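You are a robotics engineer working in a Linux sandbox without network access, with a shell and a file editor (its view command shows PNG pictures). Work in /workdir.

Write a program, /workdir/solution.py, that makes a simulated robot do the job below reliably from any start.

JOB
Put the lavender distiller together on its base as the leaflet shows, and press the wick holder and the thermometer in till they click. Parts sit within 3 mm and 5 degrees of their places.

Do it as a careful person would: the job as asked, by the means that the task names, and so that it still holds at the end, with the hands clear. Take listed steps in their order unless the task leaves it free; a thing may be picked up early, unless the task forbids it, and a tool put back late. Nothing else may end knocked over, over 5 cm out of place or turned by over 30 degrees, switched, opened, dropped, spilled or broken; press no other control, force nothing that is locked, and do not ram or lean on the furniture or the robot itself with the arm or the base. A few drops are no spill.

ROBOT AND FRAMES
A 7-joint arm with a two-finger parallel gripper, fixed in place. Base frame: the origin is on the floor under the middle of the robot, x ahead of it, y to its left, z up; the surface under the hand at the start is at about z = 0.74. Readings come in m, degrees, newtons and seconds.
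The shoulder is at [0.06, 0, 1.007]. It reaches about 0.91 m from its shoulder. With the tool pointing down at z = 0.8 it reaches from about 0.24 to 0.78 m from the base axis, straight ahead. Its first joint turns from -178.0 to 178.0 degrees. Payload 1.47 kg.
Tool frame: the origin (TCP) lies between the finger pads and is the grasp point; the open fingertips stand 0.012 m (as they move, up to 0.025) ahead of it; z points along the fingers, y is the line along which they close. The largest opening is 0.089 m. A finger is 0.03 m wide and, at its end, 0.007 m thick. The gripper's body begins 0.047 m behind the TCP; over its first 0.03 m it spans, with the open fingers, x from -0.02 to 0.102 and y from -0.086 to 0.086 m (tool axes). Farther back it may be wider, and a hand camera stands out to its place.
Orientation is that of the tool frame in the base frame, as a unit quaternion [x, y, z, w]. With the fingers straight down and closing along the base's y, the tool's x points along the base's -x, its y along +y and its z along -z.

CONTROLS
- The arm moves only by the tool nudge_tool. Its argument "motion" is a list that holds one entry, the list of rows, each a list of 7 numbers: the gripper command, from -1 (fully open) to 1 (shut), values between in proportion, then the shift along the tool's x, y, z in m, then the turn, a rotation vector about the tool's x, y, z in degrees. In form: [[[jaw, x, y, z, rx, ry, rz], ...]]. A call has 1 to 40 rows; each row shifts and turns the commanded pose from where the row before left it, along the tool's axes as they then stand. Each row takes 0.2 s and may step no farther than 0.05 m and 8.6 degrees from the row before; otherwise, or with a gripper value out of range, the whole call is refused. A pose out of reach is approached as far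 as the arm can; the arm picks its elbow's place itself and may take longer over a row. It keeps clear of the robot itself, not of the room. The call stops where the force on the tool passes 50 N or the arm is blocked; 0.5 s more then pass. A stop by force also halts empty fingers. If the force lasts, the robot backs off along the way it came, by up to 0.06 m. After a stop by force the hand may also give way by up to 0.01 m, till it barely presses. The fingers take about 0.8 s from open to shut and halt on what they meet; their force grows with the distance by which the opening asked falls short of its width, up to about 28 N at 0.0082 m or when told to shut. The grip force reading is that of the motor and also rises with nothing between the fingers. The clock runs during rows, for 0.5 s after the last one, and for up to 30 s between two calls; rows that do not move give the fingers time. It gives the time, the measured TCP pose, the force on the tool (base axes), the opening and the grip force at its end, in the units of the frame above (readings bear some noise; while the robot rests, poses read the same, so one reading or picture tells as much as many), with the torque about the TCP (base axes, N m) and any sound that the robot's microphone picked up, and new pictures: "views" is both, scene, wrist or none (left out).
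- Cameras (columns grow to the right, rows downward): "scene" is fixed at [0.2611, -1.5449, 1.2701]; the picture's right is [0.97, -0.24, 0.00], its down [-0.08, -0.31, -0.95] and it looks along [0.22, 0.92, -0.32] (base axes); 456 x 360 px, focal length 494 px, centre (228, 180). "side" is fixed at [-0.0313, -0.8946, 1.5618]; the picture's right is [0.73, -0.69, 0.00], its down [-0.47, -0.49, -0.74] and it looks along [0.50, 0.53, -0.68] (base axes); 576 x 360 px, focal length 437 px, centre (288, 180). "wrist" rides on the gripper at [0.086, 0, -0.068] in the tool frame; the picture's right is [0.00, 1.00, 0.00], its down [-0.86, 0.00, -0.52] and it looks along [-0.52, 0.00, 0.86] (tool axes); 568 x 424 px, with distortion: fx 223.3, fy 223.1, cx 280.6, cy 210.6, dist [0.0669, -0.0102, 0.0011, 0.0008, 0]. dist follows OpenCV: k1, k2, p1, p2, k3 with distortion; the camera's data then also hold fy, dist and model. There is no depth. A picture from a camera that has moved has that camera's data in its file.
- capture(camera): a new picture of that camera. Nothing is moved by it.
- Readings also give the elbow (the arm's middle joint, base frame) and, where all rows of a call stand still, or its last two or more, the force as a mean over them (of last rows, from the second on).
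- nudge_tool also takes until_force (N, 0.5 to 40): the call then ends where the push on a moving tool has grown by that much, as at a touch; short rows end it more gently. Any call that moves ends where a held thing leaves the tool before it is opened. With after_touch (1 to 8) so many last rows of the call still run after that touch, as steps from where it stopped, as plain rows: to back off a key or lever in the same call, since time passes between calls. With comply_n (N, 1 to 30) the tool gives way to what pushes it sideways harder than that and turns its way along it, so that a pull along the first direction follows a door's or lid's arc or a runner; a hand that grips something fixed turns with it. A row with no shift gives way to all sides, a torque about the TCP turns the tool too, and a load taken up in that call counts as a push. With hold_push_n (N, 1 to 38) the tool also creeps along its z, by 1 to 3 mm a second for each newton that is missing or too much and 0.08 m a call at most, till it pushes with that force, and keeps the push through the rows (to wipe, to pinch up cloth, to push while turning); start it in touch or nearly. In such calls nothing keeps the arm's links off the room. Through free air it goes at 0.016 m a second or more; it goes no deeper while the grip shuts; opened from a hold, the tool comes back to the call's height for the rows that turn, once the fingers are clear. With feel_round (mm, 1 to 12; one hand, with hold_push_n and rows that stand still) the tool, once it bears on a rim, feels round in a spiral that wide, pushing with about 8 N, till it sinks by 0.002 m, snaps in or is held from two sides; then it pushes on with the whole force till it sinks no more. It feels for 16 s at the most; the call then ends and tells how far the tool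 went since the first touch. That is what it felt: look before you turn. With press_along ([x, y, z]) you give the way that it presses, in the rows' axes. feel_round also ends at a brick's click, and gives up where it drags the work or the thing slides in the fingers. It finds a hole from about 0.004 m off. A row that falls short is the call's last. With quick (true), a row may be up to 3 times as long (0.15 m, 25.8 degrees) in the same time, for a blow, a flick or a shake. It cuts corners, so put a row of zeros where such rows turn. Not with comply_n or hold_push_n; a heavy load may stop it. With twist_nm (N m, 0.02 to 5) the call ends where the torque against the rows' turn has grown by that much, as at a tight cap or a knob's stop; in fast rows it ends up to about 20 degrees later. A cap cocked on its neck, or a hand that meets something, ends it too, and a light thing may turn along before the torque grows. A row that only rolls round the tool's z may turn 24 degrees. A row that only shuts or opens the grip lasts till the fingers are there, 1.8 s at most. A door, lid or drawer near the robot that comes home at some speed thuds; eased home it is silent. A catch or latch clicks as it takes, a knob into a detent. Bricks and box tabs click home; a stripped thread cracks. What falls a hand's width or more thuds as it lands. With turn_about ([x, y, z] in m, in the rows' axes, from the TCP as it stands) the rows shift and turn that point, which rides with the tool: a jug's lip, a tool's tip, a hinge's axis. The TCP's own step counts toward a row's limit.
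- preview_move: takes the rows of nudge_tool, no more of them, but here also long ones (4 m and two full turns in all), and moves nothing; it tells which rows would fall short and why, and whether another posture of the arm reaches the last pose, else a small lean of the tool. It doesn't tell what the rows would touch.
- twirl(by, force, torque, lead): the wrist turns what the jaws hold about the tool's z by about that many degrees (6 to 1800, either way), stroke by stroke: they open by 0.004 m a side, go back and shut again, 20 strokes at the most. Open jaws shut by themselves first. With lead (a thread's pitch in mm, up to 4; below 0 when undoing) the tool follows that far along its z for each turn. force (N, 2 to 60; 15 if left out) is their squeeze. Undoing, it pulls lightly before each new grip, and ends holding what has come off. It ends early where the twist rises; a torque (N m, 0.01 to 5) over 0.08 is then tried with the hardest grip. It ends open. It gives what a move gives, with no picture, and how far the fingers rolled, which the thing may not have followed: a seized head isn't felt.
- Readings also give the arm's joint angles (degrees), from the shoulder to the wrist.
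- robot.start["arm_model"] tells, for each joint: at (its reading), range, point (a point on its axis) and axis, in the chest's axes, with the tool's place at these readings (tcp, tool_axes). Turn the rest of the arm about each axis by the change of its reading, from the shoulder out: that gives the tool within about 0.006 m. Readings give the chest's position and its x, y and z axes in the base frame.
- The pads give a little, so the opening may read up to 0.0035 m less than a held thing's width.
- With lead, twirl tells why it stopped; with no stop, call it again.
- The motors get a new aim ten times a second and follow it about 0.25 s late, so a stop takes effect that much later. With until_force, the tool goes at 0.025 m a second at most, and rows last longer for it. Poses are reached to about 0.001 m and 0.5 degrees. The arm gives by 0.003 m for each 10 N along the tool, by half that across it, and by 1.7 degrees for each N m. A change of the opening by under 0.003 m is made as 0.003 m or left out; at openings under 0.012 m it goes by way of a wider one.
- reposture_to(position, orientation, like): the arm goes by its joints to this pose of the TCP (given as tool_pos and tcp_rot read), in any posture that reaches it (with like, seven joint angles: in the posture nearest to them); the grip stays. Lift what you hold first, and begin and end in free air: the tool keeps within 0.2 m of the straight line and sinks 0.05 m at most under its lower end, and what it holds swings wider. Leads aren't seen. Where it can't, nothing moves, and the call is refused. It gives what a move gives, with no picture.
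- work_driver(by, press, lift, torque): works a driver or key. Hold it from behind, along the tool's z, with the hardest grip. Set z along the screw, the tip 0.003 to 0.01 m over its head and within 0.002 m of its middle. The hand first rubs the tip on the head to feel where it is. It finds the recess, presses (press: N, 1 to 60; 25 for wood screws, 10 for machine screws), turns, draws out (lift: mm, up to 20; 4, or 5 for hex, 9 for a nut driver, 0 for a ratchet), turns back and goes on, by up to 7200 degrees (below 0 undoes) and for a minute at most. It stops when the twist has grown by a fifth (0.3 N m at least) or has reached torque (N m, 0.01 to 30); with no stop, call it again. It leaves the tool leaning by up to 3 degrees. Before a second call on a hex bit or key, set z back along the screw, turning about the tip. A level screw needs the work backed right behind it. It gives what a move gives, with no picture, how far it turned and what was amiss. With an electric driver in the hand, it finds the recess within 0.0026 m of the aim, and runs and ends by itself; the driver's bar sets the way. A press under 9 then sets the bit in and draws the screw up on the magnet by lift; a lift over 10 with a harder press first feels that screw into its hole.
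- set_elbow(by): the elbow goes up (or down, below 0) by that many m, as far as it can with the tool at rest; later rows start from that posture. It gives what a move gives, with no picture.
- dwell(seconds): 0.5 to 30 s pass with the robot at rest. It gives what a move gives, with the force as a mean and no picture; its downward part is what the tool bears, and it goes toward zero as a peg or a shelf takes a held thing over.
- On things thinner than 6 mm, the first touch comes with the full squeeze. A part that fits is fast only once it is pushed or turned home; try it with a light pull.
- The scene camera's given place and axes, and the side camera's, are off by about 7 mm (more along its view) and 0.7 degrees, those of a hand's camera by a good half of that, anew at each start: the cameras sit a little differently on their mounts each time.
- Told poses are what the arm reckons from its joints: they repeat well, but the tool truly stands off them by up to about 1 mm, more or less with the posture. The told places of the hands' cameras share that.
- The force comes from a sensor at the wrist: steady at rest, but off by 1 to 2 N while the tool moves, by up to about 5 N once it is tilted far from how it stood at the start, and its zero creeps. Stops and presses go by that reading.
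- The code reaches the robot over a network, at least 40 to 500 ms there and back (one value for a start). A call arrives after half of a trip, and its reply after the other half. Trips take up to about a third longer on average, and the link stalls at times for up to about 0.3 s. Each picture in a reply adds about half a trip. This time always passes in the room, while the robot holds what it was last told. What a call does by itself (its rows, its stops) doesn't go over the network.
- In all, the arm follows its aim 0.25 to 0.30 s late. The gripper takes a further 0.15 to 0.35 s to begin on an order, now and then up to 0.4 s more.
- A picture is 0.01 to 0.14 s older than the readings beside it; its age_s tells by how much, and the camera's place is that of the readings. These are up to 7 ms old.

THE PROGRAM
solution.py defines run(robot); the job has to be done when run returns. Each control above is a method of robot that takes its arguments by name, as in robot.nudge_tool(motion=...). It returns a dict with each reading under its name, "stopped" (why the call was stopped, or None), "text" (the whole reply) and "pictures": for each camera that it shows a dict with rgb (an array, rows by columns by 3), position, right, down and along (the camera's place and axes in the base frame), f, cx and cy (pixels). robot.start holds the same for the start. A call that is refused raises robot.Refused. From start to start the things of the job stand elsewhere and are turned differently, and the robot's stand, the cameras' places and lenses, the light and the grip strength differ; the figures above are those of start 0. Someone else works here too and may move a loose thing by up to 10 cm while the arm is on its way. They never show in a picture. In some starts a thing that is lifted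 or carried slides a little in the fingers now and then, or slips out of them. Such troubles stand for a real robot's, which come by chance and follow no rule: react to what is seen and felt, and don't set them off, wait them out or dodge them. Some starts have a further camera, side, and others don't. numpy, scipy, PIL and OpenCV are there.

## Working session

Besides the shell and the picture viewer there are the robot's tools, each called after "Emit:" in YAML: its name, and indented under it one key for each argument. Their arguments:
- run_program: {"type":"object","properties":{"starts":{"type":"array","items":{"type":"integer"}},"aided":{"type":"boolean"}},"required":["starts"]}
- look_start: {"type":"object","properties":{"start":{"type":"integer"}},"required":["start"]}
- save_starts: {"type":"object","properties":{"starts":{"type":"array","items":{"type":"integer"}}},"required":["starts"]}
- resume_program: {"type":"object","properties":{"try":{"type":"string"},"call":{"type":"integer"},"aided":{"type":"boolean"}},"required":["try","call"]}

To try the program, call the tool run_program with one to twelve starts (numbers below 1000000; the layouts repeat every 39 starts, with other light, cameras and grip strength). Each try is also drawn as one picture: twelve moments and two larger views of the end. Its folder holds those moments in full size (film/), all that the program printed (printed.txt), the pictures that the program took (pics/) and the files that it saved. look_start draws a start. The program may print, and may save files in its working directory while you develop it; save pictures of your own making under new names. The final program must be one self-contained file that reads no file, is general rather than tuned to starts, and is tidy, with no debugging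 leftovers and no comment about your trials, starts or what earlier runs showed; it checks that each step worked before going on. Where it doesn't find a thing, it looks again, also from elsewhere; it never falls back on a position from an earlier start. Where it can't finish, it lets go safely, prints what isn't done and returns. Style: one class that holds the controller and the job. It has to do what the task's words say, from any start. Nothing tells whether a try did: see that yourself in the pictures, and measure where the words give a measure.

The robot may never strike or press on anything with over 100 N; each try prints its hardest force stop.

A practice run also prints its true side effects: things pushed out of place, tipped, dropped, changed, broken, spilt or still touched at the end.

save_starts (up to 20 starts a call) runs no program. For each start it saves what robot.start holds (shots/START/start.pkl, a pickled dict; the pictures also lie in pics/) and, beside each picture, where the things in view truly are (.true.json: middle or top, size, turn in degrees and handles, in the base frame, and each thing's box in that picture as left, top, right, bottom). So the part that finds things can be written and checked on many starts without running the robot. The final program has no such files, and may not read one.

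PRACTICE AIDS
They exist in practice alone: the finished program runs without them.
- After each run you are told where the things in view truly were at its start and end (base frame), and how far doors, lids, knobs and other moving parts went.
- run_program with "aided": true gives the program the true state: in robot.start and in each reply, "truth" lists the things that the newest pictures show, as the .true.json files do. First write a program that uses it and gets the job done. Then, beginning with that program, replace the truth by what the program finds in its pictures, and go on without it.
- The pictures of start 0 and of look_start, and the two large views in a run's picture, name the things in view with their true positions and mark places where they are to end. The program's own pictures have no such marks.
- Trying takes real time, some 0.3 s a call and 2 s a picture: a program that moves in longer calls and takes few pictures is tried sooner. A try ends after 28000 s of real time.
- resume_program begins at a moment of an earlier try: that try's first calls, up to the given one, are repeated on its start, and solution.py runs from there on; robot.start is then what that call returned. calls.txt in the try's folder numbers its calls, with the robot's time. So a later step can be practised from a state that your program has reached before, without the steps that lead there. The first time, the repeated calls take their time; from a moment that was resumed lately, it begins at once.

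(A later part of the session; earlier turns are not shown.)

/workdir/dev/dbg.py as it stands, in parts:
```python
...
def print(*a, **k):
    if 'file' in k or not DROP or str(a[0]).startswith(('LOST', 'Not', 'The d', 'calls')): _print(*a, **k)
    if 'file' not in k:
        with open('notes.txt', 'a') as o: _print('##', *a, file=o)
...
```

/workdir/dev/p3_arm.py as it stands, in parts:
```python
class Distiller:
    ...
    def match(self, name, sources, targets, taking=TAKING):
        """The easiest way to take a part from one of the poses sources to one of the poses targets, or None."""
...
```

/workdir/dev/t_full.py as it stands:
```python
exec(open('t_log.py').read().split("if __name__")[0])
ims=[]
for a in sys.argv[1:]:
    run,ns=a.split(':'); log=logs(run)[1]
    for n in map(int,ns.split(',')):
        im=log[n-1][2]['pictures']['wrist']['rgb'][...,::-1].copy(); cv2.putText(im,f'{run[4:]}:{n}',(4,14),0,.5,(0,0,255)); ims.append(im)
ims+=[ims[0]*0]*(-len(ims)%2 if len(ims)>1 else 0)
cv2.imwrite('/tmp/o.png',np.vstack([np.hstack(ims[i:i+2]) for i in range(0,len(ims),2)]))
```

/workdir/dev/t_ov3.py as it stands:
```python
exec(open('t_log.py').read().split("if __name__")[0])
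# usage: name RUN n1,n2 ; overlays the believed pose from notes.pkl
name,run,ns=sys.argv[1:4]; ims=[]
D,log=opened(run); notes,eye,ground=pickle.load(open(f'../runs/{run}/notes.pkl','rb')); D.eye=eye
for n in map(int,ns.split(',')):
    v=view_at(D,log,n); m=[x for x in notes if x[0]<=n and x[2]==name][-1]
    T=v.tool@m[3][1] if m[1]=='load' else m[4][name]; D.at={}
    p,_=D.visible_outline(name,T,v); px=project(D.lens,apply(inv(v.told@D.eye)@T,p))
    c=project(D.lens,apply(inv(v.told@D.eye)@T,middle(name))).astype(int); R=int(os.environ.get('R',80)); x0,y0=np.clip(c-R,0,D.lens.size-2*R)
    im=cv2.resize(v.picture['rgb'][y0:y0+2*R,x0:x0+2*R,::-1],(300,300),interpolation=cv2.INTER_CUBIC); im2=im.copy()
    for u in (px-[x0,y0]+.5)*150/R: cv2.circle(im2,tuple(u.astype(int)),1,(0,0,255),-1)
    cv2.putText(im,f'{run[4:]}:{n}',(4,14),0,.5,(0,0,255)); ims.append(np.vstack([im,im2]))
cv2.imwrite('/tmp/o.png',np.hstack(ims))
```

Emit:
run_program:
  starts: [40,27,20,21,23,25,28,29]
  aided: true

```text
start 40: the program ran to its end; ended at 883 s after 428 calls; force stops 0; side effects: none; picture: runs/022_start40/film.png
truly, at the start (base frame, m): distiller base middle [0.501, 0.48, 0.776], turned 44.0 degrees; spirit burner middle [0.255, 0.488, 0.754], turned -60.0 degrees; oil flask middle [0.453, 0.123, 0.768], turned 54.0 degrees; small funnel middle [0.543, 0.161, 0.755], turned 167.0 degrees; cooler stand middle [0.768, 0.234, 0.791], turned -76.0 degrees; copper pot middle [0.37, 0.621, 0.782], turned -130.0 degrees; sieve plate middle [0.24, 0.766, 0.75], turned -85.0 degrees; copper column middle [0.291, 0.241, 0.776], turned -147.0 degrees; lavender basket middle [0.2, 0.349, 0.768], turned 20.0 degrees; onion helmet middle [0.148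, 0.536, 0.775], turned -73.0 degrees; cooling bucket middle [0.602, 0.267, 0.779], turned -130.0 degrees; copper worm middle [0.354, 0.392, 0.766], turned 136.0 degrees; bucket lid middle [0.653, 0.079, 0.751], turned -41.0 degrees; swan neck middle [0.573, -0.014, 0.8], turned -45.0 degrees; wick holder middle [0.329, 0.457, 0.749], turned 148.0 degrees; thermometer middle [0.403, 0.205, 0.776], turned -45.0 degrees
truly, at the end (base frame, m): distiller base middle [0.501, 0.48, 0.776], turned 44.0 degrees; spirit burner middle [0.448, 0.429, 0.77], turned -76.0 degrees; oil flask middle [0.555, 0.533, 0.784], turned 83.0 degrees; small funnel middle [0.556, 0.533, 0.815], turned -159.0 degrees; cooler stand middle [0.722, 0.28, 0.776], turned -117.0 degrees; copper pot middle [0.446, 0.428, 0.848], turned -146.0 degrees; sieve plate middle [0.24, 0.766, 0.75], turned -85.0 degrees; copper column middle [0.291, 0.241, 0.776], turned -147.0 degrees; lavender basket middle [0.2, 0.349, 0.768], turned 20.0 degrees; onion helmet middle [0.148, 0.536, 0.775], turned -73.0 degrees; cooling bucket middle [0.602, 0.267, 0.779], turned -130.0 degrees; copper worm middle [0.001, 0.557, 0.766], turned 44.0 degrees; bucket lid middle [0.653, 0.079, 0.751], turned -41.0 degrees; swan neck middle [0.573, -0.014, 0.8], turned -45.0 degrees; thermometer middle [0.403, 0.205, 0.776], turned -45.0 degrees; leaflet middle [0.895, 0.4, 0.873], turned -42.0 degrees
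the wick holder slipped out of the fingers
the arm was stopped: reposture_to was refused: it found no way there; nothing moved
the stand slipped out of the fingers
the fingers came down on the stand
the fingers came down on the stand
the fingers came down on the stand
the fingers came down on the stand
DBG ABORT the fingers came down on the stand
Not done: stand, sieve, bucket, column, worm, basket, lid, helmet, swan neck, thermometer
calls 427 pics 129 real 1028 cpu 119 sim 882.9 eye [ 1.8 -4.4 -0.8] [ 0.   0.3 -0.2]

start 27: the program ran to its end; ended at 798 s after 428 calls; force stops 0; side effects: none; picture: runs/022_start27/film.png
truly, at the start (base frame, m): distiller base middle [0.439, 0.356, 0.776], turned -43.0 degrees; spirit burner middle [0.187, 0.545, 0.754], turned -149.0 degrees; oil flask middle [0.297, 0.212, 0.768], turned -157.0 degrees; small funnel middle [0.478, 0.615, 0.755], turned 35.0 degrees; cooler stand middle [0.653, 0.197, 0.791], turned -148.0 degrees; copper pot middle [0.283, 0.597, 0.782], turned -43.0 degrees; sieve plate middle [0.194, 0.371, 0.75], turned 11.0 degrees; copper column middle [0.086, 0.67, 0.776], turned 158.0 degrees; lavender basket middle [0.032, 0.568, 0.768], turned -64.0 degrees; onion helmet middle [0.111, 0.492, 0.775], turned 139.0 degrees; cooling bucket middle [0.533, 0.134, 0.779], turned -40.0 degrees; copper worm middle [0.538, 0.465, 0.797], turned -29.0 degrees; bucket lid middle [0.77, 0.08, 0.751], turned 143.0 degrees; swan neck middle [0.573, -0.014, 0.8], turned -45.0 degrees; wick holder middle [0.18, 0.444, 0.749], turned -145.0 degrees; thermometer middle [0.403, 0.205, 0.776], turned -45.0 degrees
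truly, at the end (base frame, m): distiller base middle [0.439, 0.356, 0.776], turned -43.0 degrees; spirit burner middle [0.383, 0.407, 0.77], turned -156.0 degrees; oil flask middle [0.494, 0.306, 0.784], turned -170.0 degrees; small funnel middle [0.494, 0.306, 0.815], turned 10.0 degrees; cooler stand middle [0.494, 0.305, 0.807], turned -162.0 degrees; copper pot middle [0.384, 0.407, 0.848], turned -70.0 degrees; sieve plate middle [0.385, 0.408, 0.889], turned -16.0 degrees; copper column middle [0.384, 0.408, 0.918], turned 115.0 degrees; lavender basket middle [0.383, 0.408, 0.934], turned -122.0 degrees; onion helmet middle [0.385, 0.408, 0.98], turned 96.0 degrees; cooling bucket middle [0.494, 0.306, 0.891], turned -8.0 degrees; copper worm middle [0.494, 0.307, 0.896], turned -43.0 degrees; bucket lid middle [0.495, 0.307, 0.935], turned 175.0 degrees; swan neck middle [0.44, 0.358, 0.994], turned -43.0 degrees; wick holder middle [0.383, 0.407, 0.789], turned 80.0 degrees; thermometer middle [0.458, 0.341, 1.046], turned 2.0 degrees
The distiller is assembled.
calls 428 pics 132 real 1072 cpu 102 sim 798.2 eye [0.1 3.5 4.6] [ 0.  -0.1 -0.1]

start 20: the program ran to its end; ended at 857 s after 452 calls; force stops 0; side effects: none; picture: runs/022_start20/film.png
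truly, at the start (base frame, m): distiller base middle [0.558, -0.123, 0.776], turned -12.0 degrees; spirit burner middle [0.342, 0.212, 0.754], turned -62.0 degrees; oil flask middle [0.318, -0.241, 0.768], turned -117.0 degrees; small funnel middle [0.335, -0.002, 0.755], turned -40.0 degrees; cooler stand middle [0.586, -0.305, 0.791], turned -179.0 degrees; copper pot middle [0.668, 0.147, 0.782], turned -88.0 degrees; sieve plate middle [0.423, 0.328, 0.75], turned 53.0 degrees; copper column middle [0.542, 0.063, 0.776], turned -33.0 degrees; lavender basket middle [0.49, 0.164, 0.768], turned -82.0 degrees; onion helmet middle [0.657, 0.273, 0.775], turned -152.0 degrees; cooling bucket middle [0.444, -0.385, 0.779], turned -114.0 degrees; copper worm middle [0.306, -0.161, 0.797], turned -62.0 degrees; bucket lid middle [0.491, -0.526, 0.751], turned -21.0 degrees; swan neck middle [0.345, -0.465, 0.8], turned -90.0 degrees; wick holder middle [0.428, -0.266, 0.749], turned 74.0 degrees; thermometer middle [0.38, -0.19, 0.776], turned -90.0 degrees
truly, at the end (base frame, m): distiller base middle [0.558, -0.123, 0.776], turned -12.0 degrees; spirit burner middle [0.485, -0.107, 0.77], turned -120.0 degrees; oil flask middle [0.632, -0.139, 0.784], turned -85.0 degrees; small funnel middle [0.632, -0.139, 0.815], turned -67.0 degrees; cooler stand middle [0.631, -0.138, 0.807], turned -132.0 degrees; copper pot middle [0.484, -0.107, 0.848], turned -115.0 degrees; sieve plate middle [0.485, -0.107, 0.889], turned -4.0 degrees; copper column middle [0.484, -0.106, 0.918], turned -60.0 degrees; lavender basket middle [0.484, -0.106, 0.934], turned -64.0 degrees; onion helmet middle [0.485, -0.107, 0.98], turned 165.0 degrees; cooling bucket middle [0.631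, -0.138, 0.891], turned -82.0 degrees; copper worm middle [0.632, -0.138, 0.896], turned -42.0 degrees; bucket lid middle [0.631, -0.138, 0.935], turned 12.0 degrees; swan neck middle [0.559, -0.123, 0.994], turned -12.0 degrees; wick holder middle [0.485, -0.107, 0.789], turned 60.0 degrees; thermometer middle [0.583, -0.128, 1.046], turned -73.0 degrees
the worm is not where it seemed to be
The distiller is assembled.
calls 452 pics 143 real 1108 cpu 106 sim 857.0 eye [ 0.4 -1.5 -5.4] [-0.3  0.2 -0.1]

start 21: the program ran to its end; ended at 300 s after 177 calls; force stops 0; side effects: none; picture: runs/022_start21/film.png
truly, at the start (base frame, m): distiller base middle [0.559, 0.369, 0.776], turned -144.0 degrees; spirit burner middle [0.255, 0.266, 0.754], turned -19.0 degrees; oil flask middle [0.881, -0.059, 0.768], turned 57.0 degrees; small funnel middle [0.597, 0.124, 0.755], turned -65.0 degrees; cooler stand middle [0.658, 0.207, 0.791], turned -36.0 degrees; copper pot middle [0.449, 0.578, 0.782], turned -63.0 degrees; sieve plate middle [0.208, 0.382, 0.75], turned -70.0 degrees; copper column middle [0.333, 0.362, 0.776], turned 123.0 degrees; lavender basket middle [0.347, 0.465, 0.768], turned 12.0 degrees; onion helmet middle [0.312, 0.662, 0.775], turned -179.0 degrees; cooling bucket middle [0.698, 0.001, 0.779], turned 55.0 degrees; copper worm middle [0.387, 0.128, 0.797], turned -31.0 degrees; bucket lid middle [0.832, 0.056, 0.751], turned -41.0 degrees; swan neck middle [0.644, -0.085, 0.8], turned -45.0 degrees; wick holder middle [0.432, 0.05, 0.749], turned -124.0 degrees; thermometer middle [0.474, 0.134, 0.776], turned -45.0 degrees
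truly, at the end (base frame, m): distiller base middle [0.559, 0.369, 0.776], turned -144.0 degrees; spirit burner middle [0.62, 0.413, 0.77], turned -43.0 degrees; oil flask middle [0.881, -0.059, 0.768], turned 57.0 degrees; small funnel middle [0.597, 0.124, 0.755], turned -65.0 degrees; cooler stand middle [0.658, 0.207, 0.791], turned -36.0 degrees; copper pot middle [0.449, 0.578, 0.782], turned -63.0 degrees; sieve plate middle [0.208, 0.382, 0.75], turned -70.0 degrees; copper column middle [0.333, 0.362, 0.776], turned 123.0 degrees; lavender basket middle [0.347, 0.465, 0.768], turned 12.0 degrees; onion helmet middle [0.312, 0.662, 0.775], turned -179.0 degrees; cooling bucket middle [0.698, 0.001, 0.779], turned 55.0 degrees; copper worm middle [0.387, 0.128, 0.797], turned -31.0 degrees; bucket lid middle [0.832, 0.056, 0.751], turned -41.0 degrees; swan neck middle [0.644, -0.085, 0.8], turned -45.0 degrees; wick holder middle [0.432, 0.05, 0.749], turned -124.0 degrees; thermometer middle [0.474, 0.134, 0.776], turned -45.0 degrees
the flask is not where it was
the flask is not where it was
the flask is not where it was
the flask is not where it was
the flask is not where it was
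DBG ABORT the flask is not where it was
Not done: flask, wick holder, funnel, pot, stand, sieve, bucket, column, worm, basket, lid, helmet, swan neck, thermometer
calls 177 pics 56 real 397 cpu 66 sim 300.0 eye [ 3.4  2.7 -0.2] [-0.  -0.3  0.6]

start 23: the program ran to its end; ended at 774 s after 444 calls; force stops 0; side effects: none; picture: runs/022_start23/film.png
truly, at the start (base frame, m): distiller base middle [0.654, -0.083, 0.776], turned 0.0 degrees; spirit burner middle [0.556, 0.213, 0.754], turned 90.0 degrees; oil flask middle [0.312, -0.063, 0.768], turned 147.0 degrees; small funnel middle [0.435, -0.022, 0.755], turned 98.0 degrees; cooler stand middle [0.547, -0.366, 0.791], turned 91.0 degrees; copper pot middle [0.568, 0.093, 0.782], turned -163.0 degrees; sieve plate middle [0.337, 0.227, 0.75], turned 115.0 degrees; copper column middle [0.424, 0.174, 0.776], turned 175.0 degrees; lavender basket middle [0.347, 0.107, 0.768], turned 73.0 degrees; onion helmet middle [0.513, 0.332, 0.775], turned 146.0 degrees; cooling bucket middle [0.49, -0.243, 0.779], turned 19.0 degrees; copper worm middle [0.366, -0.25, 0.797], turned 173.0 degrees; bucket lid middle [0.458, -0.535, 0.751], turned -14.0 degrees; swan neck middle [0.345, -0.415, 0.8], turned -90.0 degrees; wick holder middle [0.298, -0.264, 0.749], turned -46.0 degrees; thermometer middle [0.38, -0.14, 0.776], turned -90.0 degrees
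truly, at the end (base frame, m): distiller base middle [0.654, -0.083, 0.776], turned 0.0 degrees; spirit burner middle [0.58, -0.083, 0.77], turned 82.0 degrees; oil flask middle [0.729, -0.082, 0.784], turned 146.0 degrees; small funnel middle [0.729, -0.082, 0.815], turned 98.0 degrees; cooler stand middle [0.729, -0.083, 0.807], turned 120.0 degrees; copper pot middle [0.58, -0.083, 0.848], turned 168.0 degrees; sieve plate middle [0.581, -0.084, 0.889], turned 55.0 degrees; copper column middle [0.58, -0.083, 0.918], turned 130.0 degrees; lavender basket middle [0.58, -0.083, 0.934], turned 59.0 degrees; onion helmet middle [0.581, -0.084, 0.98], turned 98.0 degrees; cooling bucket middle [0.729, -0.083, 0.891], turned 79.0 degrees; copper worm middle [0.729, -0.083, 0.896], turned -163.0 degrees; bucket lid middle [0.729, -0.083, 0.935], turned 46.0 degrees; swan neck middle [0.655, -0.084, 0.994], turned 0.0 degrees; thermometer middle [0.68, -0.083, 1.046], turned -74.0 degrees; leaflet middle [0.766, -0.454, 0.873], turned -92.0 degrees
The distiller is assembled.
calls 443 pics 133 real 1037 cpu 103 sim 773.5 eye [ 3.2  0.2 -1. ] [ 0.1  0.4 -0.3]

start 25: the program ran to its end; ended at 907 s after 425 calls; force stops 0; side effects: none; picture: runs/022_start25/film.png
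truly, at the start (base frame, m): distiller base middle [0.534, -0.021, 0.776], turned -91.0 degrees; spirit burner middle [0.45, 0.267, 0.754], turned 54.0 degrees; oil flask middle [0.321, -0.067, 0.768], turned 41.0 degrees; small funnel middle [0.312, 0.046, 0.755], turned 87.0 degrees; cooler stand middle [0.583, -0.319, 0.791], turned -59.0 degrees; copper pot middle [0.741, 0.148, 0.782], turned 157.0 degrees; sieve plate middle [0.504, 0.383, 0.75], turned -156.0 degrees; copper column middle [0.546, 0.282, 0.776], turned 120.0 degrees; lavender basket middle [0.358, 0.375, 0.768], turned 3.0 degrees; onion helmet middle [0.69, 0.322, 0.775], turned -20.0 degrees; cooling bucket middle [0.431, -0.304, 0.779], turned -161.0 degrees; copper worm middle [0.387, -0.189, 0.797], turned -161.0 degrees; bucket lid middle [0.49, -0.497, 0.751], turned -152.0 degrees; swan neck middle [0.345, -0.365, 0.8], turned -90.0 degrees; wick holder middle [0.678, 0.0, 0.749], turned -65.0 degrees; thermometer middle [0.38, -0.09, 0.776], turned -90.0 degrees
truly, at the end (base frame, m): distiller base middle [0.534, -0.021, 0.776], turned -91.0 degrees; spirit burner middle [0.536, 0.054, 0.77], turned 22.0 degrees; oil flask middle [0.532, -0.096, 0.784], turned 40.0 degrees; small funnel middle [0.533, -0.096, 0.815], turned 51.0 degrees; cooler stand middle [0.532, -0.095, 0.807], turned -91.0 degrees; copper pot middle [0.536, 0.054, 0.848], turned 141.0 degrees; sieve plate middle [0.537, 0.054, 0.889], turned -172.0 degrees; copper column middle [0.537, 0.054, 0.918], turned 89.0 degrees; lavender basket middle [0.537, 0.054, 0.934], turned -10.0 degrees; onion helmet middle [0.799, 0.192, 0.77], turned -172.0 degrees; cooling bucket middle [0.533, -0.095, 0.891], turned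 -131.0 degrees; copper worm middle [0.534, -0.095, 0.896], turned -146.0 degrees; bucket lid middle [0.534, -0.095, 0.935], turned -122.0 degrees; swan neck middle [0.345, -0.365, 0.8], turned -90.0 degrees; thermometer middle [0.38, -0.09, 0.776], turned -90.0 degrees
the wick holder cannot be set down as it is held
the wick holder cannot be set down as it is held
the helmet slipped out of the fingers
the helmet cannot be taken as it seems to lie
the helmet cannot be taken as it seems to lie
the helmet cannot be taken as it seems to lie
the helmet cannot be taken as it seems to lie
DBG ABORT the helmet cannot be taken as it seems to lie
Not done: helmet, swan neck, thermometer
calls 425 pics 140 real 1074 cpu 142 sim 906.8 eye [ 1.8  3.6 -0.8] [-0.2 -0.   0.4]

start 28: the program ran to its end; ended at 1430 s after 741 calls; force stops 0; side effects: none; picture: runs/022_start28/film.png
truly, at the start (base frame, m): distiller base middle [0.631, -0.189, 0.776], turned -175.0 degrees; spirit burner middle [0.482, 0.204, 0.754], turned -110.0 degrees; oil flask middle [0.407, -0.631, 0.768], turned 2.0 degrees; small funnel middle [0.338, -0.168, 0.755], turned -18.0 degrees; cooler stand middle [0.587, -0.47, 0.791], turned 12.0 degrees; copper pot middle [0.592, 0.005, 0.782], turned -15.0 degrees; sieve plate middle [0.362, 0.175, 0.75], turned -158.0 degrees; copper column middle [0.333, 0.03, 0.776], turned 137.0 degrees; lavender basket middle [0.448, 0.089, 0.768], turned 137.0 degrees; onion helmet middle [0.662, 0.171, 0.775], turned -63.0 degrees; cooling bucket middle [0.446, -0.401, 0.779], turned -130.0 degrees; copper worm middle [0.32, -0.349, 0.797], turned -62.0 degrees; bucket lid middle [0.559, -0.62, 0.751], turned -179.0 degrees;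 swan neck middle [0.345, -0.565, 0.8], turned -90.0 degrees; wick holder middle [0.337, -0.414, 0.749], turned 15.0 degrees; thermometer middle [0.38, -0.29, 0.776], turned -90.0 degrees
truly, at the end (base frame, m): distiller base middle [0.631, -0.189, 0.776], turned -175.0 degrees; spirit burner middle [0.706, -0.183, 0.77], turned 179.0 degrees; oil flask middle [0.556, -0.195, 0.784], turned 38.0 degrees; small funnel middle [0.557, -0.195, 0.815], turned -40.0 degrees; cooler stand middle [0.556, -0.196, 0.807], turned 65.0 degrees; copper pot middle [0.705, -0.182, 0.848], turned -42.0 degrees; sieve plate middle [0.705, -0.182, 0.889], turned 132.0 degrees; copper column middle [0.706, -0.182, 0.918], turned 171.0 degrees; lavender basket middle [0.705, -0.181, 0.934], turned 112.0 degrees; onion helmet middle [0.706, -0.182, 0.98], turned -89.0 degrees; cooling bucket middle [0.556, -0.195, 0.891], turned -95.0 degrees; copper worm middle [0.556, -0.195, 0.896], turned -35.0 degrees; bucket lid middle [0.556, -0.196, 0.935], turned -160.0 degrees; swan neck middle [0.346, -0.566, 0.806], turned -87.0 degrees; wick holder middle [0.706, -0.183, 0.789], turned -25.0 degrees; thermometer middle [0.38, -0.29, 0.776], turned -90.0 degrees
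the pot moved
the base is not where it was
the sieve is not where it was
the base is not where it was
the base is not where it was
the base is not where it was
the base is not where it was
the base is not where it was
the base is not where it was
the base is not where it was
the base is not where it was
Traceback (most recent call last):
  File "solution.py", line 1894, in run
    try: D.run()
         ~~~~~^^
  File "solution.py", line 1753, in run
    self.assemble()
    ~~~~~~~~~~~~~^^
  File "solution.py", line 1858, in assemble
    try: Distiller.assemble(s)
         ~~~~~~~~~~~~~~~~~~^^^
  File "solution.py", line 1727, in assemble
    self.advance(name)
    ~~~~~~~~~~~~^^^^^^
  File "solution.py", line 1851, in advance
    try: Distiller.advance(s, name)
         ~~~~~~~~~~~~~~~~~^^^^^^^^^
  File "solution.py", line 1701, in advance
    self.find(name)
    ~~~~~~~~~^^^^^^
  File "solution.py", line 1362, in find
    self.update_maps()
    ~~~~~~~~~~~~~~~~^^
  File "solution.py", line 800, in update_maps
    things.append(apply(raised(self.goal(name), 0.03), cloud(name)))
                               ~~~~~~~~~^^^^^^
  File "solution.py", line 968, in goal
    T, guides = self.at['base'] @ STEPS[name].place, STEPS[name].guides
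                ~~~~~~~^^^^^^^^
KeyError: 'base'
calls 741 pics 230 real 1559 cpu 155 sim 1429.1 eye [-0.7  3.9  4.3] [ 0.1 -0.5 -0.3]

start 29: the program ran to its end; ended at 418 s after 234 calls; force stops 0; side effects: none; picture: runs/022_start29/film.png
truly, at the start (base frame, m): distiller base middle [0.479, 0.467, 0.776], turned 44.0 degrees; spirit burner middle [0.468, 0.264, 0.754], turned -42.0 degrees; oil flask middle [0.729, 0.139, 0.768], turned -7.0 degrees; small funnel middle [0.245, 0.287, 0.755], turned 141.0 degrees; cooler stand middle [0.562, 0.18, 0.791], turned 40.0 degrees; copper pot middle [0.388, 0.666, 0.782], turned -87.0 degrees; sieve plate middle [0.17, 0.429, 0.75], turned 109.0 degrees; copper column middle [0.335, 0.515, 0.776], turned -52.0 degrees; lavender basket middle [0.109, 0.529, 0.768], turned -41.0 degrees; onion helmet middle [0.174, 0.699, 0.775], turned 122.0 degrees; cooling bucket middle [0.611, 0.063, 0.779], turned -45.0 degrees; copper worm middle [0.399, 0.209, 0.798], turned -45.0 degrees; bucket lid middle [0.848, 0.005, 0.751], turned 122.0 degrees; swan neck middle [0.608, -0.049, 0.8], turned -45.0 degrees; wick holder middle [0.262, 0.347, 0.749], turned -76.0 degrees; thermometer middle [0.438, 0.17, 0.776], turned -45.0 degrees
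truly, at the end (base frame, m): distiller base middle [0.479, 0.467, 0.776], turned 44.0 degrees; spirit burner middle [0.425, 0.415, 0.77], turned -9.0 degrees; oil flask middle [0.533, 0.52, 0.784], turned 22.0 degrees; small funnel middle [0.532, 0.521, 0.815], turned 157.0 degrees; cooler stand middle [0.468, 0.311, 0.786], turned 9.0 degrees; copper pot middle [0.425, 0.415, 0.848], turned -103.0 degrees; sieve plate middle [0.17, 0.429, 0.75], turned 109.0 degrees; copper column middle [0.335, 0.515, 0.776], turned -52.0 degrees; lavender basket middle [0.109, 0.529, 0.768], turned -41.0 degrees; onion helmet middle [0.174, 0.699, 0.775], turned 122.0 degrees; cooling bucket middle [0.611, 0.063, 0.779], turned -45.0 degrees; copper worm middle [0.399, 0.209, 0.798], turned -45.0 degrees; bucket lid middle [0.848, 0.005, 0.751], turned 122.0 degrees; swan neck middle [0.608, -0.049, 0.8], turned -45.0 degrees; wick holder middle [0.425, 0.415, 0.789], turned -16.0 degrees; thermometer middle [0.438, 0.17, 0.776], turned -45.0 degrees
the stand slipped out of the fingers
the stand is nowhere to be seen
Not done: stand, sieve, bucket, column, worm, basket, lid, helmet, swan neck, thermometer
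calls 234 pics 79 real 580 cpu 76 sim 417.7 eye [ 1.8  3.9 -0.3] [0.2 0.3 0.7]
```

```bash
cd /workdir/dev; echo "--- 21"; grep -E "flask|##" ../runs/022_start21/notes.txt | cut -c1-170 | head -22; echo "--- 28"; grep -E " base |##|plan" ../runs/022_start28/notes.txt | cut -c1-150 | sed -n '18,75p'
```

```text
--- 21
36 refine flask moved [ 0.2  0.2 -0. ] [ 0. -0. -0.] q 0.56 e 0.0 vs truth [ 1.1 -1.7 -0.1]
57 plan flask True cost 1.2 lean 32 [-5. 56.  0. 50.  4. 42. -7.]
61 refine flask moved [-1.4 -0.5  0. ] [-0.  0. -0.] q 0.27 e 2.9 vs truth [-0.3 -2.1 -0.1]
## the flask is not where it was
70 found flask 6662 e 2.6 q 0.55 at [880.4 -59.1] tilt 0 vs truth [-0.6 -0.1  0. ] tilt 0
80 identify flask 0.94 tilt 0 off 0; 0.48 tilt 179 off 179; 0.24 tilt 90 off 90;
80 swung flask [ 1.9 -0.3 -0.8] [ 0.  -4.4 -1.8] q 0.63 -> 0.64
80 refine flask moved [-0. -0.  0.] [-0. -0. -0.] q 0.63 e 2.7 vs truth [-1.6 -0.3  0. ]
80 plan flask True cost 1.2 lean 32 [-5. 55.  0. 52.  4. 41. -7.]
84 refine flask moved [ 1.   0.4 -0. ] [0. 0. 0.] q 0.13 e 2.9 vs truth [-0.6  0.1  0. ]
## the flask is not where it was
93 found flask 6870 e 2.6 q 0.55 at [880.2 -59.9] tilt 0 vs truth [-0.8 -0.9  0. ] tilt 0
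103 identify flask 0.93 tilt 0 off 0; 0.40 tilt 179 off 179; 0.27 tilt 90 off 90;
103 swung flask [ 1.6  0.1 -1. ] [ 0.  -4.  -0.1] q 0.62 -> 0.62
103 refine flask moved [ 0.   0.  -0.1] [ 0.  -0.1  0. ] q 0.62 e 2.8 vs truth [-1.2 -0.3 -0.1]
103 plan flask True cost 1.2 lean 32 [-5. 55.  0. 52.  4. 41. -7.]
107 refine flask moved [0.8 0.1 0. ] [0. 0. 0.] q 0.18 e 2.9 vs truth [-0.4 -0.1 -0.1]
## the flask is not where it was
116 found flask 6845 e 2.6 q 0.61 at [880.5 -59.1] tilt 0 vs truth [-0.6 -0.1 -0. ] tilt 0
126 identify flask 0.75 tilt 0 off 0; 0.34 tilt 179 off 179; 0.23 tilt 89 off 89;
126 swung flask [ 1.9 -1.   0.3] [-2.7 -8.4  1.3] q 0.43 -> 0.36
126 refine flask moved [-0. -0. -0.] [ 0. -0. -0.] q 0.43 e 2.7 vs truth [-1.6 -0.5 -0. ]
--- 28
241 refine base moved [ 0.   0.6 -0.1] [0.1 0.  0.1] q 0.42 e 0.1 vs truth [-1.1  0.  -0.5]
241 refine base moved [ 0.1  0.9 -0.1] [0.  0.  0.2] q 0.43 e 0.1 vs truth [-1.   0.4 -0.5]
## the base is not where it was
261 found base 60206 e 3.3 q 0.49 at [ 630.7 -188.8] tilt 0 vs truth [-0.3  0.3 -0.1] tilt 0
270 refine base moved [-1.2 -0.4 -0.2] [-0.   0.1 -0.1] q 0.47 e -0.0 vs truth [-1.5 -0.1 -0.3]
270 plan sieve False cost 5.4 lean 27 [ 17. -19.   0. 150.  36.  54.  70.]
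## the sieve is not where it was
291 plan sieve True cost 1.2 lean 16 [ 32. -30.   0. 161.  -1.  33.   3.]
304 refine base moved [ 0.  -0.4  0. ] [-0.1 -0.1 -0.2] q 0.50 e 0.1 vs truth [-0.4 -0.  -0.1]
310 plan bucket True cost 0.8 lean 0 [-42.  17.   0.  97.   0.  66.   2.]
322 refine base moved [-0.6  0.3 -0.1] [ 0.1  0.  -0. ] q 0.55 e 0.0 vs truth [-0.9  0.2 -0.2]
328 plan column True cost 0.7 lean 0 [  7. -40.   0. 156.  -0.  63.   7.]
342 refine base moved [-0.2 -0.  -0. ] [-0. -0. -0.] q 0.49 e 0.0 vs truth [-1.2  0.2 -0.2]
348 plan worm True cost 0.7 lean 0 [-54.  -7.   0. 122.   0.  65.   4.]
361 refine base moved [-0.1 -0.2  0. ] [-0.  0. -0.] q 0.63 e 0.1 vs truth [-1.3 -0.  -0.2]
367 plan basket True cost 1.2 lean 16 [ 13. -23.   0. 150.   1.  37.  -3.]
380 refine base moved [ 0.1  0.1 -0. ] [ 0.  -0.1  0. ] q 0.53 e 0.1 vs truth [-1.2  0.  -0.2]
386 plan lid True cost 2.3 lean 32 [-52.  47.   0.  48.   5.  54.  -9.]
400 refine base moved [-0.2  0.  -0. ] [-0.  0. -0.] q 0.49 e 0.1 vs truth [-1.4  0.1 -0.2]
407 plan helmet True cost 0.9 lean 7 [16. 25.  0. 89. -0. 59.  1.]
419 refine base moved [ 0.2  0.  -0. ] [ 0. -0.  0.] q 0.46 e 0.1 vs truth [-1.2  0.1 -0.2]
419 refine base moved [1.4 0.1 0. ] [ 0.  -0.   0.1] q 0.46 e 0.1 vs truth [-0.1  0.1 -0.2]
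## the base is not where it was
438 found base 53448 e 3.2 q 0.53 at [ 630.4 -188.6] tilt 0 vs truth [-0.5  0.5  0. ] tilt 0
447 refine base moved [-0.8 -0.4 -0.1] [-0.1  0.1 -0. ] q 0.46 e 0.0 vs truth [-1.3  0.2 -0. ]
447 plan helmet True cost 0.9 lean 8 [16. 24.  0. 91.  0. 57.  1.]
460 refine base moved [-0.1 -0.3 -0. ] [-0.  0.  0.] q 0.43 e 0.1 vs truth [-0.6  0.2  0. ]
460 refine base moved [ 3.1 -0.1  0. ] [-0.   0.  -0.2] q 0.42 e -0.0 vs truth [2.6 0.4 0.1]
## the base is not where it was
479 found base 52376 e 3.1 q 0.34 at [ 635.  -188.2] tilt 0 vs truth [4.  0.9 0.2] tilt 0
488 refine base moved [-4.4 -0.7 -0.2] [-0.1  0.2 -0.1] q 0.42 e 0.0 vs truth [-0.3  0.2  0. ]
488 plan helmet True cost 0.9 lean 8 [16. 23.  0. 92.  0. 56.  1.]
501 refine base moved [-0.3 -0.4  0. ] [-0.1  0.  -0.1] q 0.44 e -0.0 vs truth [3.7 0.5 0.2]
501 refine base moved [-0.7 -0.7  0. ] [-0.  -0.  -0.2] q 0.47 e -0.0 vs truth [3.2 0.2 0.2]
## the base is not where it was
520 found base 55418 e 3.2 q 0.50 at [ 629.8 -188.6] tilt 0 vs truth [-1.2  0.4 -0.1] tilt 0
529 refine base moved [-1.6 -0.7  0. ] [-0.1 -0.3  0. ] q 0.39 e 0.0 vs truth [-3.  -0.2 -0. ]
529 plan helmet True cost 0.9 lean 8 [16. 23.  0. 92.  1. 56.  0.]
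542 refine base moved [ 0.1 -0.3 -0. ] [-0. -0. -0.] q 0.42 e 0.0 vs truth [-1.2  0.2 -0.1]
542 refine base moved [ 0.2 -0.6 -0. ] [-0. -0. -0.] q 0.43 e 0.0 vs truth [-1.  -0.2 -0.1]
## the base is not where it was
561 found base 55668 e 3.2 q 0.37 at [ 633.7 -188. ] tilt 0 vs truth [2.6 1.1 0.1] tilt 0
570 refine base moved [-3.6 -1.1 -0.2] [-0.1  0.1 -0.5] q 0.47 e 0.0 vs truth [-1.  -0.1 -0. ]
570 plan helmet True cost 0.9 lean 9 [16. 23.  0. 92.  0. 56.  1.]
582 refine base moved [ 0.1 -0.6  0. ] [-0.1 -0.  -0.1] q 0.41 e 0.0 vs truth [2.7 0.5 0.2]
582 refine base moved [ 0.6 -0.8  0. ] [-0.  -0.  -0.7] q 0.45 e 0.0 vs truth [3.2 0.3 0.2]
## the base is not where it was
601 found base 54430 e 3.2 q 0.48 at [ 630.7 -188.6] tilt 0 vs truth [-0.3  0.5  0. ] tilt 0
610 refine base moved [-1.6 -0.5 -0. ] [-0.1 -0.  -0.1] q 0.45 e 0.0 vs truth [-1.9  0.   0. ]
610 plan helmet True cost 0.9 lean 9 [16. 23.  0. 92.  0. 56.  1.]
623 refine base moved [-0.3 -0.4  0. ] [-0.  -0.  -0.1] q 0.49 e 0.1 vs truth [-0.6  0.1  0. ]
629 plan swan neck True cost 0.7 lean 0 [ -63.   33.    0.   72.   -0.   75. -153.]
643 refine base moved [-0.2  0.1 -0. ] [ 0.  0. -0.] q 0.46 e 0.0 vs truth [-0.8  0.2 -0. ]
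643 refine base moved [-0.7  0.1 -0. ] [ 0.  -0.  -0.1] q 0.45 e 0.0 vs truth [-1.3  0.2  0. ]
## the base is not where it was
663 found base 52241 e 3.2 q 0.33 at [ 635.1 -188.5] tilt 0 vs truth [4.  0.6 0. ] tilt 0
672 refine base moved [-4.1 -0.5 -0.1] [ 0.1  0.1 -0.3] q 0.43 e 0.0 vs truth [-0.   0.2 -0. ]
672 plan swan neck True cost 0.7 lean 0 [ -63.   33.    0.   71.   -1.   76. -153.]
```

```bash
cd /workdir/dev; export OMP_NUM_THREADS=1; python3 t_full.py 022_start21:84,86 022_start28:419,643 2>&1 | tail -1; sed -n '82,88p' ../runs/022_start21/trace.txt | cut -c1-140
```

```text
KeyError: 'wrist'
82 nudge_tool t=153.3 real=1.1 p=[0.8149, 0.003, 0.8975] w=0.0321 F=[0.3, 2.3, -1.1] q=[8.1, 45.1, -1.7, 75.4, -53.5, 41.4, 87.2]   
83 reposture_to t=156.0 real=1.7 p=[0.8728, -0.06, 0.9379] w=0.0321 F=[1.1, 1.7, -0.1] q=[-4.7, 54.8, -0.1, 52.1, 4.1, 41.2, -7.2]   
84 capture t=0.0 real=0.8 p=None w=None F=None q=None   
85 nudge_tool t=157.7 real=0.9 p=[0.8727, -0.0599, 0.9379] w=0.0888 F=[1.1, 1.8, -0.1] q=[-4.7, 54.8, -0.1, 52.2, 4.1, 41.1, -7.1]   
86 reposture_to t=158.9 real=0.7 p=[0.8172, -0.0549, 0.9424] w=0.0888 F=[1.0, 1.6, 0.1] q=[-3.7, 42.8, -0.6, 68.6, 0.1, 43.2, 0.1]   
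87 capture t=0.0 real=0.8 p=None w=None F=None q=None   
88 reposture_to t=161.8 real=2.0 p=[0.776, -0.1348, 0.9089] w=0.0888 F=[1.4, 1.1, 0.9] q=[-19.3, 39.6, 1.7, 82.3, 55.0, 42.8, -91.2]   
```

```bash
cd /workdir/dev; export OMP_NUM_THREADS=1; python3 t_full.py 022_start21:84,87 022_start28:419,643
```

```text
(no output)
```

View /tmp/o.png

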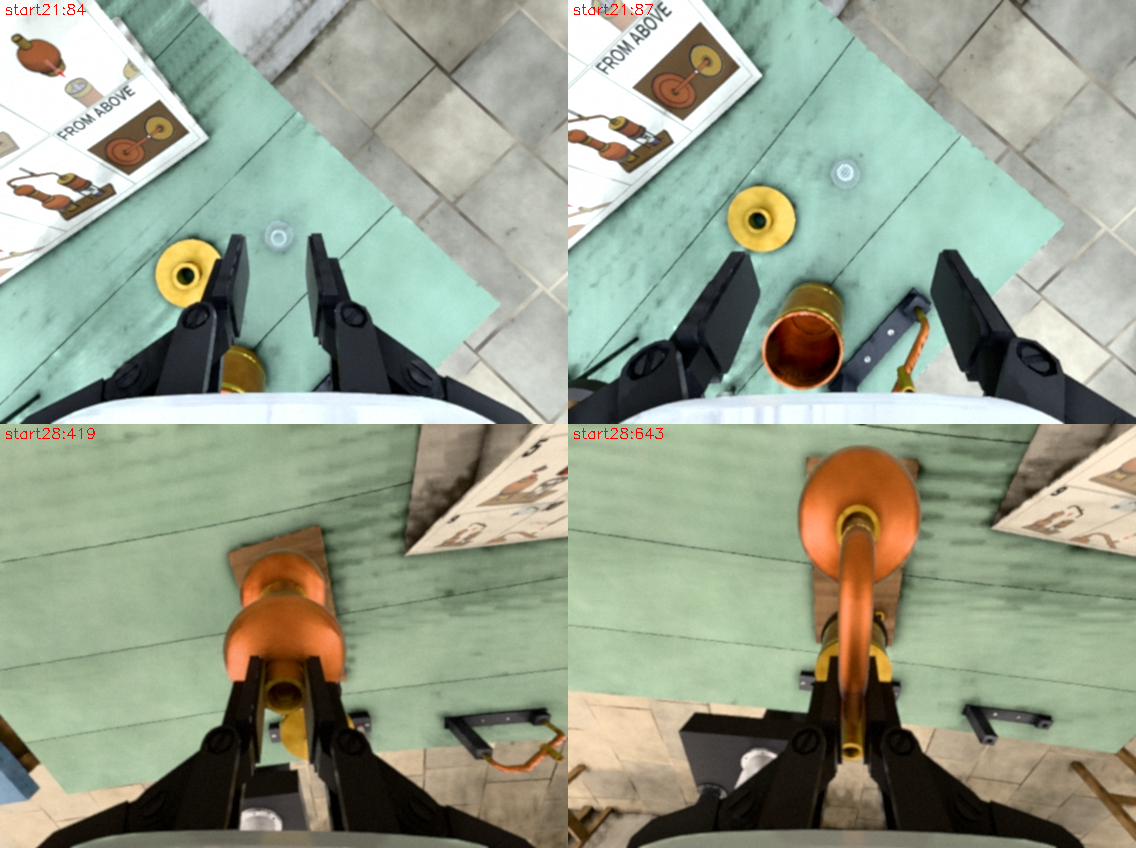

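```bash
cd /workdir/dev; python3 - <<'E'
import glob,re,numpy as np
for f in sorted(glob.glob('../runs/0*/notes.txt')):
    if f[8:11]<'015': continue
    q={}
    for l in open(f):
        m=re.match(r'(\d+) refine (.*?) moved.* q ([\d.]+) e ([-\d.]+)',l)
        if m: q.setdefault(m[2],[]).append((float(m[3]),float(m[4])))
    if 'base' not in q: continue
    b=np.array(q['base'])[:,0]
    low=sorted((min(a for a,e in v[1:] if e>.8),n) for n,v in q.items() if n not in('base','leaflet','rack','cradle') and any(e>.8 for a,e in v[1:]))[:4]
    print(f[8:-10],'base first %.2f min %.2f med %.2f'%(b[0],b[1:].min() if len(b)>1 else 0,np.median(b)),' '.join('%s %.2f'%(n[:5],a) for a,n in low))
E
echo "--- 40"; grep -E "stand|##" ../runs/022_start40/notes.txt | cut -c1-190 | head -32; echo "--- 29"; grep -E "stand|##" ../runs/022_start29/notes.txt | cut -c1-190 | head -20
```

```text
015_start12 base first 0.79 min 0.66 med 0.78 colum 0.00 helme 0.00 wick  0.46 baske 0.59
015_start22 base first 0.80 min 0.51 med 0.76 colum 0.33 worm 0.39 wick  0.43 baske 0.51
015_start24 base first 0.79 min 0.76 med 0.79 flask 0.55 wick  0.67 burne 0.70
015_start38 base first 0.78 min 0.72 med 0.75 funne 0.37 wick  0.40 flask 0.47 burne 0.77
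016_start19 base first 0.76 min 0.55 med 0.72 helme 0.00 worm 0.33 wick  0.42 colum 0.47
016_start24 base first 0.79 min 0.64 med 0.70 wick  0.41 flask 0.47 baske 0.48 worm 0.54
016_start26 base first 0.67 min 0.66 med 0.68 wick  0.32 flask 0.47 funne 0.55 burne 0.58
016_start35 base first 0.81 min 0.59 med 0.76 therm 0.50 worm 0.50 wick  0.55 colum 0.61
016_start38 base first 0.79 min 0.62 med 0.73 colum 0.00 worm 0.42 flask 0.44 wick  0.46
016_start61 base first 0.82 min 0.37 med 0.77 worm 0.46 colum 0.49 wick  0.50 baske 0.51
017_start2 base first 0.80 min 0.00 med 0.80 bucke 0.28 swan  0.37 flask 0.48 wick  0.48
017_start5 base first 0.79 min 0.69 med 0.74 pot 0.13 worm 0.13 therm 0.43 baske 0.45
018_start10 base first 0.76 min 0.69 med 0.74 colum 0.28 flask 0.48 swan  0.52 wick  0.52
018_start3 base first 0.78 min 0.71 med 0.74 wick  0.50 helme 0.51 baske 0.52 colum 0.57
018_start6 base first 0.83 min 0.73 med 0.80 wick  0.54 flask 0.55 stand 0.62 pot 0.70
018_start9 base first 0.78 min 0.61 med 0.74 bucke 0.45 flask 0.45 baske 0.47 swan  0.49
019_start11 base first 0.77 min 0.66 med 0.76 flask 0.34 wick  0.46 colum 0.59 baske 0.60
019_start13 base first 0.81 min 0.76 med 0.81 worm 0.22 stand 0.36 wick  0.54 funne 0.57
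019_start14 base first 0.81 min 0.01 med 0.19 baske 0.52 wick  0.53 flask 0.60 sieve 0.66
019_start15 base first 0.80 min 0.76 med 0.79 worm 0.22 wick  0.57 sieve 0.59 baske 0.62
020_start1 base first 0.79 min 0.76 med 0.76 wick  0.57 flask 0.62 worm 0.63 burne 0.77
020_start16 base first 0.81 min 0.65 med 0.76 worm 0.55 flask 0.61 wick  0.61 helme 0.62
020_start17 base first 0.80 min 0.69 med 0.79 helme 0.00 pot 0.43 wick  0.49 colum 0.53
020_start18 base first 0.78 min 0.64 med 0.70 sieve 0.38 wick  0.46 helme 0.50 baske 0.51
020_start4 base first 0.78 min 0.60 med 0.68 worm 0.41 funne 0.43 baske 0.48 wick  0.48
020_start8 base first 0.73 min 0.51 med 0.62 worm 0.30 baske 0.35 wick  0.36 colum 0.37
022_start20 base first 0.81 min 0.69 med 0.77 worm 0.21 wick  0.48 helme 0.54 baske 0.57
022_start21 base first 0.73 min 0.70 med 0.71 flask 0.13 burne 0.60
022_start23 base first 0.79 min 0.59 med 0.74 worm 0.43 wick  0.49 colum 0.51 baske 0.54
022_start25 base first 0.80 min 0.72 med 0.76 baske 0.47 worm 0.51 helme 0.53 pot 0.55
022_start27 base first 0.80 min 0.63 med 0.76 wick  0.43 colum 0.50 therm 0.50 worm 0.50
022_start28 base first 0.67 min 0.27 med 0.46 sieve 0.18 colum 0.24 swan  0.25 pot 0.38
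022_start29 base first 0.76 min 0.71 med 0.74 wick  0.46 flask 0.52 pot 0.68 funne 0.69
022_start40 base first 0.80 min 0.75 med 0.79 wick  0.49 flask 0.53 pot 0.65 worm 0.65
--- 40
35 refine stand moved [ 0.1 -0.4  1.2] [ 0.2 -0.1 -0. ] q 0.89 e 2.6 vs truth [ 0.7  1.5 -0.5]
## the wick holder slipped out of the fingers
## the arm was stopped: reposture_to was refused: it found no way there; nothing moved
321 plan stand True cost 1.0 lean 15 [ 19.  44.   0.  57.   7.  64. -28.]
326 refine stand moved [ 0.1 -0.5  0. ] [-0. -0. -0.] q 0.85 e 3.0 vs truth [ 0.7  1.  -0.5]
328 refine stand moved [ 0.  -0.   0.2] [-0.1  0.1 -0.2] q 0.70 e 2.8 vs truth [ 0.8  1.  -0.2]
330 width stand 16.3 of 16.9
## the stand slipped out of the fingers
343 found stand 26208 e 3.0 q 0.72 at [690.2 318.1] tilt 76 vs truth [ 1.4 -0.5  0.8] tilt 76
353 identify stand 1.10 tilt 76 off 65;
353 refine stand moved [ 0.  -0.  -0.1] [-0. -0. -0.] q 0.78 e 2.8 vs truth [ 1.6 -0.5  0.6]
353 plan stand False cost 3.9 lean 20 [ 22.  37.   0.  70. -10.  55. -16.]
356 refine stand moved [-0.4  0.6  0.9] [ 0.8  0.6 -0.2] q 0.77 e 2.8 vs truth [ 1.2 -0.1  0.6]
358 refine stand moved [ 0.3 -0.1 -0.6] [-0.4 -0.4  0. ] q 0.80 e 3.1 vs truth [ 1.4 -0.2  0.5]
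## the fingers came down on the stand
369 identify stand 1.07 tilt 76 off 65;
369 refine stand moved [ 0. -0.  0.] [-0. -0.  0.] q 0.75 e 2.9 vs truth [ 1.4 -0.4  0.7]
369 plan stand False cost 3.9 lean 20 [ 22.  37.   0.  70. -10.  55. -16.]
372 refine stand moved [-0.1  0.7  0.7] [ 0.6  0.5 -0.1] q 0.76 e 2.8 vs truth [1.4 0.2 0.6]
374 refine stand moved [ 0.1 -0.5 -0.8] [-0.4 -0.3 -0. ] q 0.77 e 3.0 vs truth [ 1.4 -0.3  0.3]
## the fingers came down on the stand
385 identify stand 1.07 tilt 76 off 65;
385 refine stand moved [ 0. -0.  0.] [-0. -0.  0.] q 0.75 e 2.8 vs truth [ 1.6 -0.4  0.5]
385 plan stand False cost 3.9 lean 20 [ 22.  37.   0.  70. -10.  55. -16.]
388 refine stand moved [0.  0.7 0.8] [ 0.6  0.5 -0.2] q 0.73 e 2.8 vs truth [ 1.6 -0.   0.6]
390 refine stand moved [ 0.  -0.1 -0.4] [-0.3 -0.3  0.1] q 0.79 e 2.9 vs truth [ 1.6 -0.   0.6]
## the fingers came down on the stand
401 identify stand 1.07 tilt 76 off 65;
401 refine stand moved [ 0. -0. -0.] [-0. -0.  0.] q 0.74 e 2.8 vs truth [ 1.6 -0.4  0.5]
401 plan stand False cost 3.9 lean 20 [ 22.  37.   0.  70. -10.  55. -16.]
404 refine stand moved [-0.1  0.8  0.8] [ 0.6  0.5 -0.2] q 0.73 e 2.8 vs truth [1.4 0.2 0.6]
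406 refine stand moved [-0.  -0.3 -0.4] [-0.2 -0.2  0.1] q 0.77 e 3.1 vs truth [1.4 0.  0.5]
--- 29
36 refine stand moved [ 0.  -0.4  0.7] [ 0. -0. -0.] q 0.85 e 2.5 vs truth [-0.9  0.5 -1.2]
177 plan stand True cost 1.1 lean 0 [24. 13.  0. 99.  0. 68. 14.]
181 refine stand moved [-0.2  0.3  0. ] [0.1 0.2 0.2] q 0.81 e 2.3 vs truth [-1.   0.7 -1.2]
183 refine stand moved [ 0.2 -0.3  0.5] [-0.1  0.  -0.2] q 0.72 e 2.4 vs truth [-0.8  0.5 -0.7]
185 width stand 15.9 of 15.9
187 load stand moved [-0.7  0.1 -0.2] q 0.74 alt [-0.5 -0.2 -0.4] [-0.1 -0.   0.9] q 0.75  vs truth [-0.7  0.1  0.5] tilt 0.3/0.0
## the stand slipped out of the fingers
## the stand is nowhere to be seen
## Not done: stand, sieve, bucket, column, worm, basket, lid, helmet, swan neck, thermometer
## calls 234 pics 79 real 580 cpu 76 sim 417.7 eye [ 1.8  3.9 -0.3] [0.2 0.3 0.7]
```

```bash
cd /workdir/dev; export OMP_NUM_THREADS=1; sed -n '328,333p;356,361p' ../runs/022_start40/trace.txt | cut -c1-200; sed -n '185,190p' ../runs/022_start29/trace.txt | cut -c1-200; R=110 python3 t_ov3.py stand 022_start40 356,358; cp /tmp/o.png /tmp/o1.png; grep -n capture ../runs/022_start29/trace.txt | sed -n '58,64p' | cut -c1-20
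```

```text
328 capture t=0.0 real=0.8 p=None w=None F=None q=None   
329 nudge_tool t=707.2 real=2.6 p=[0.7405, 0.2613, 0.8441] w=0.0308 F=[0.0, 1.1, 0.3] q=[18.8, 49.0, 1.0, 69.7, 8.1, 46.9, -29.7] 3.5  
330 nudge_tool t=708.8 real=1.8 p=[0.7406, 0.261, 0.8441] w=0.0163 F=[0.4, 0.5, 0.3] q=[18.8, 49.0, 1.0, 69.6, 8.1, 47.0, -29.7]   
331 nudge_tool t=711.3 real=3.3 p=[0.7402, 0.2619, 0.9234] w=0.0 F=[-0.1, 1.1, 0.4] q=[18.8, 44.7, 0.9, 64.1, 7.2, 56.7, -28.1]  stopped in row 8: the held thing left the tool; the commanded pose is n
332 nudge_tool t=713.3 real=1.5 p=[0.7403, 0.2619, 0.9236] w=0.0884 F=[-0.1, 1.3, -0.1] q=[18.7, 44.7, 0.9, 63.9, 7.2, 56.9, -28.1]   
333 reposture_to t=715.1 real=1.6 p=[0.6822, 0.2414, 0.9431] w=0.0884 F=[-0.5, 1.4, 0.0] q=[20.9, 23.3, 0.3, 99.7, -0.3, 31.8, 0.5]   
356 capture t=0.0 real=0.8 p=None w=None F=None q=None   
357 nudge_tool t=757.5 real=2.7 p=[0.7351, 0.2465, 0.874] w=0.0245 F=[0.5, 1.3, 0.2] q=[21.3, 41.8, 0.5, 78.7, -11.3, 41.6, -13.5] 6  
358 capture t=0.0 real=0.7 p=None w=None F=None q=None   
359 nudge_tool t=761.0 real=1.9 p=[0.7354, 0.2476, 0.8564] w=0.0245 F=[0.3, 1.1, 1.2] q=[21.7, 42.9, 0.0, 80.0, -12.0, 38.5, -12.5] 3.5 stopped in row 10: the force on the tool changed by as much as w
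360 nudge_tool t=762.0 real=0.6 p=[0.7354, 0.2477, 0.8566] w=0.0245 F=[0.0, 1.1, 0.5] q=[21.8, 43.4, 0.0, 79.0, -12.0, 39.8, -12.7]   
361 nudge_tool t=764.3 real=1.2 p=[0.7355, 0.2475, 0.9015] w=0.0245 F=[0.1, 1.3, 0.2] q=[21.5, 40.2, 0.6, 76.8, -11.4, 45.2, -13.8]   
185 nudge_tool t=345.8 real=1.1 p=[0.554, 0.2198, 0.849] w=0.0159 F=[0.1, -0.2, 0.4] q=[24.1, 21.2, -0.2, 109.7, 0.1, 49.1, 14.0]   
186 nudge_tool t=348.6 real=3.7 p=[0.5537, 0.2197, 0.977] w=0.0159 F=[0.2, -0.1, -1.7] q=[23.8, 13.1, 0.2, 98.9, 0.1, 68.0, 14.0]   
187 capture t=0.0 real=1.2 p=None w=None F=None q=None   
188 reposture_to t=350.9 real=2.7 p=[0.5627, 0.3104, 0.987] w=0.0 F=[-0.2, 0.1, 1.0] q=[31.6, 23.3, -0.1, 82.9, 0.4, 73.8, -19.9]  the held thing left the tool; the commanded pose is now the measured 
189 nudge_tool t=352.8 real=1.9 p=[0.5606, 0.3104, 0.9848] w=0.0884 F=[0.3, -0.2, 0.6] q=[31.7, 23.2, 0.0, 83.4, 0.1, 73.6, -19.5]   
190 reposture_to t=354.2 real=1.3 p=[0.546, 0.3012, 0.9623] w=0.0884 F=[-0.2, -0.1, 0.3] q=[32.7, 10.9, -1.0, 108.1, 0.3, 48.5, -9.9]   
183:183 capture t=0.
187:187 capture t=0.
192:192 capture t=0.
195:195 capture t=0.
198:198 capture t=0.
201:201 capture t=0.
203:203 capture t=0.
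```

```bash
cd /workdir/dev; export OMP_NUM_THREADS=1; python3 t_full.py 022_start40:358,353 022_start29:192,195
```

```text
(no output)
```

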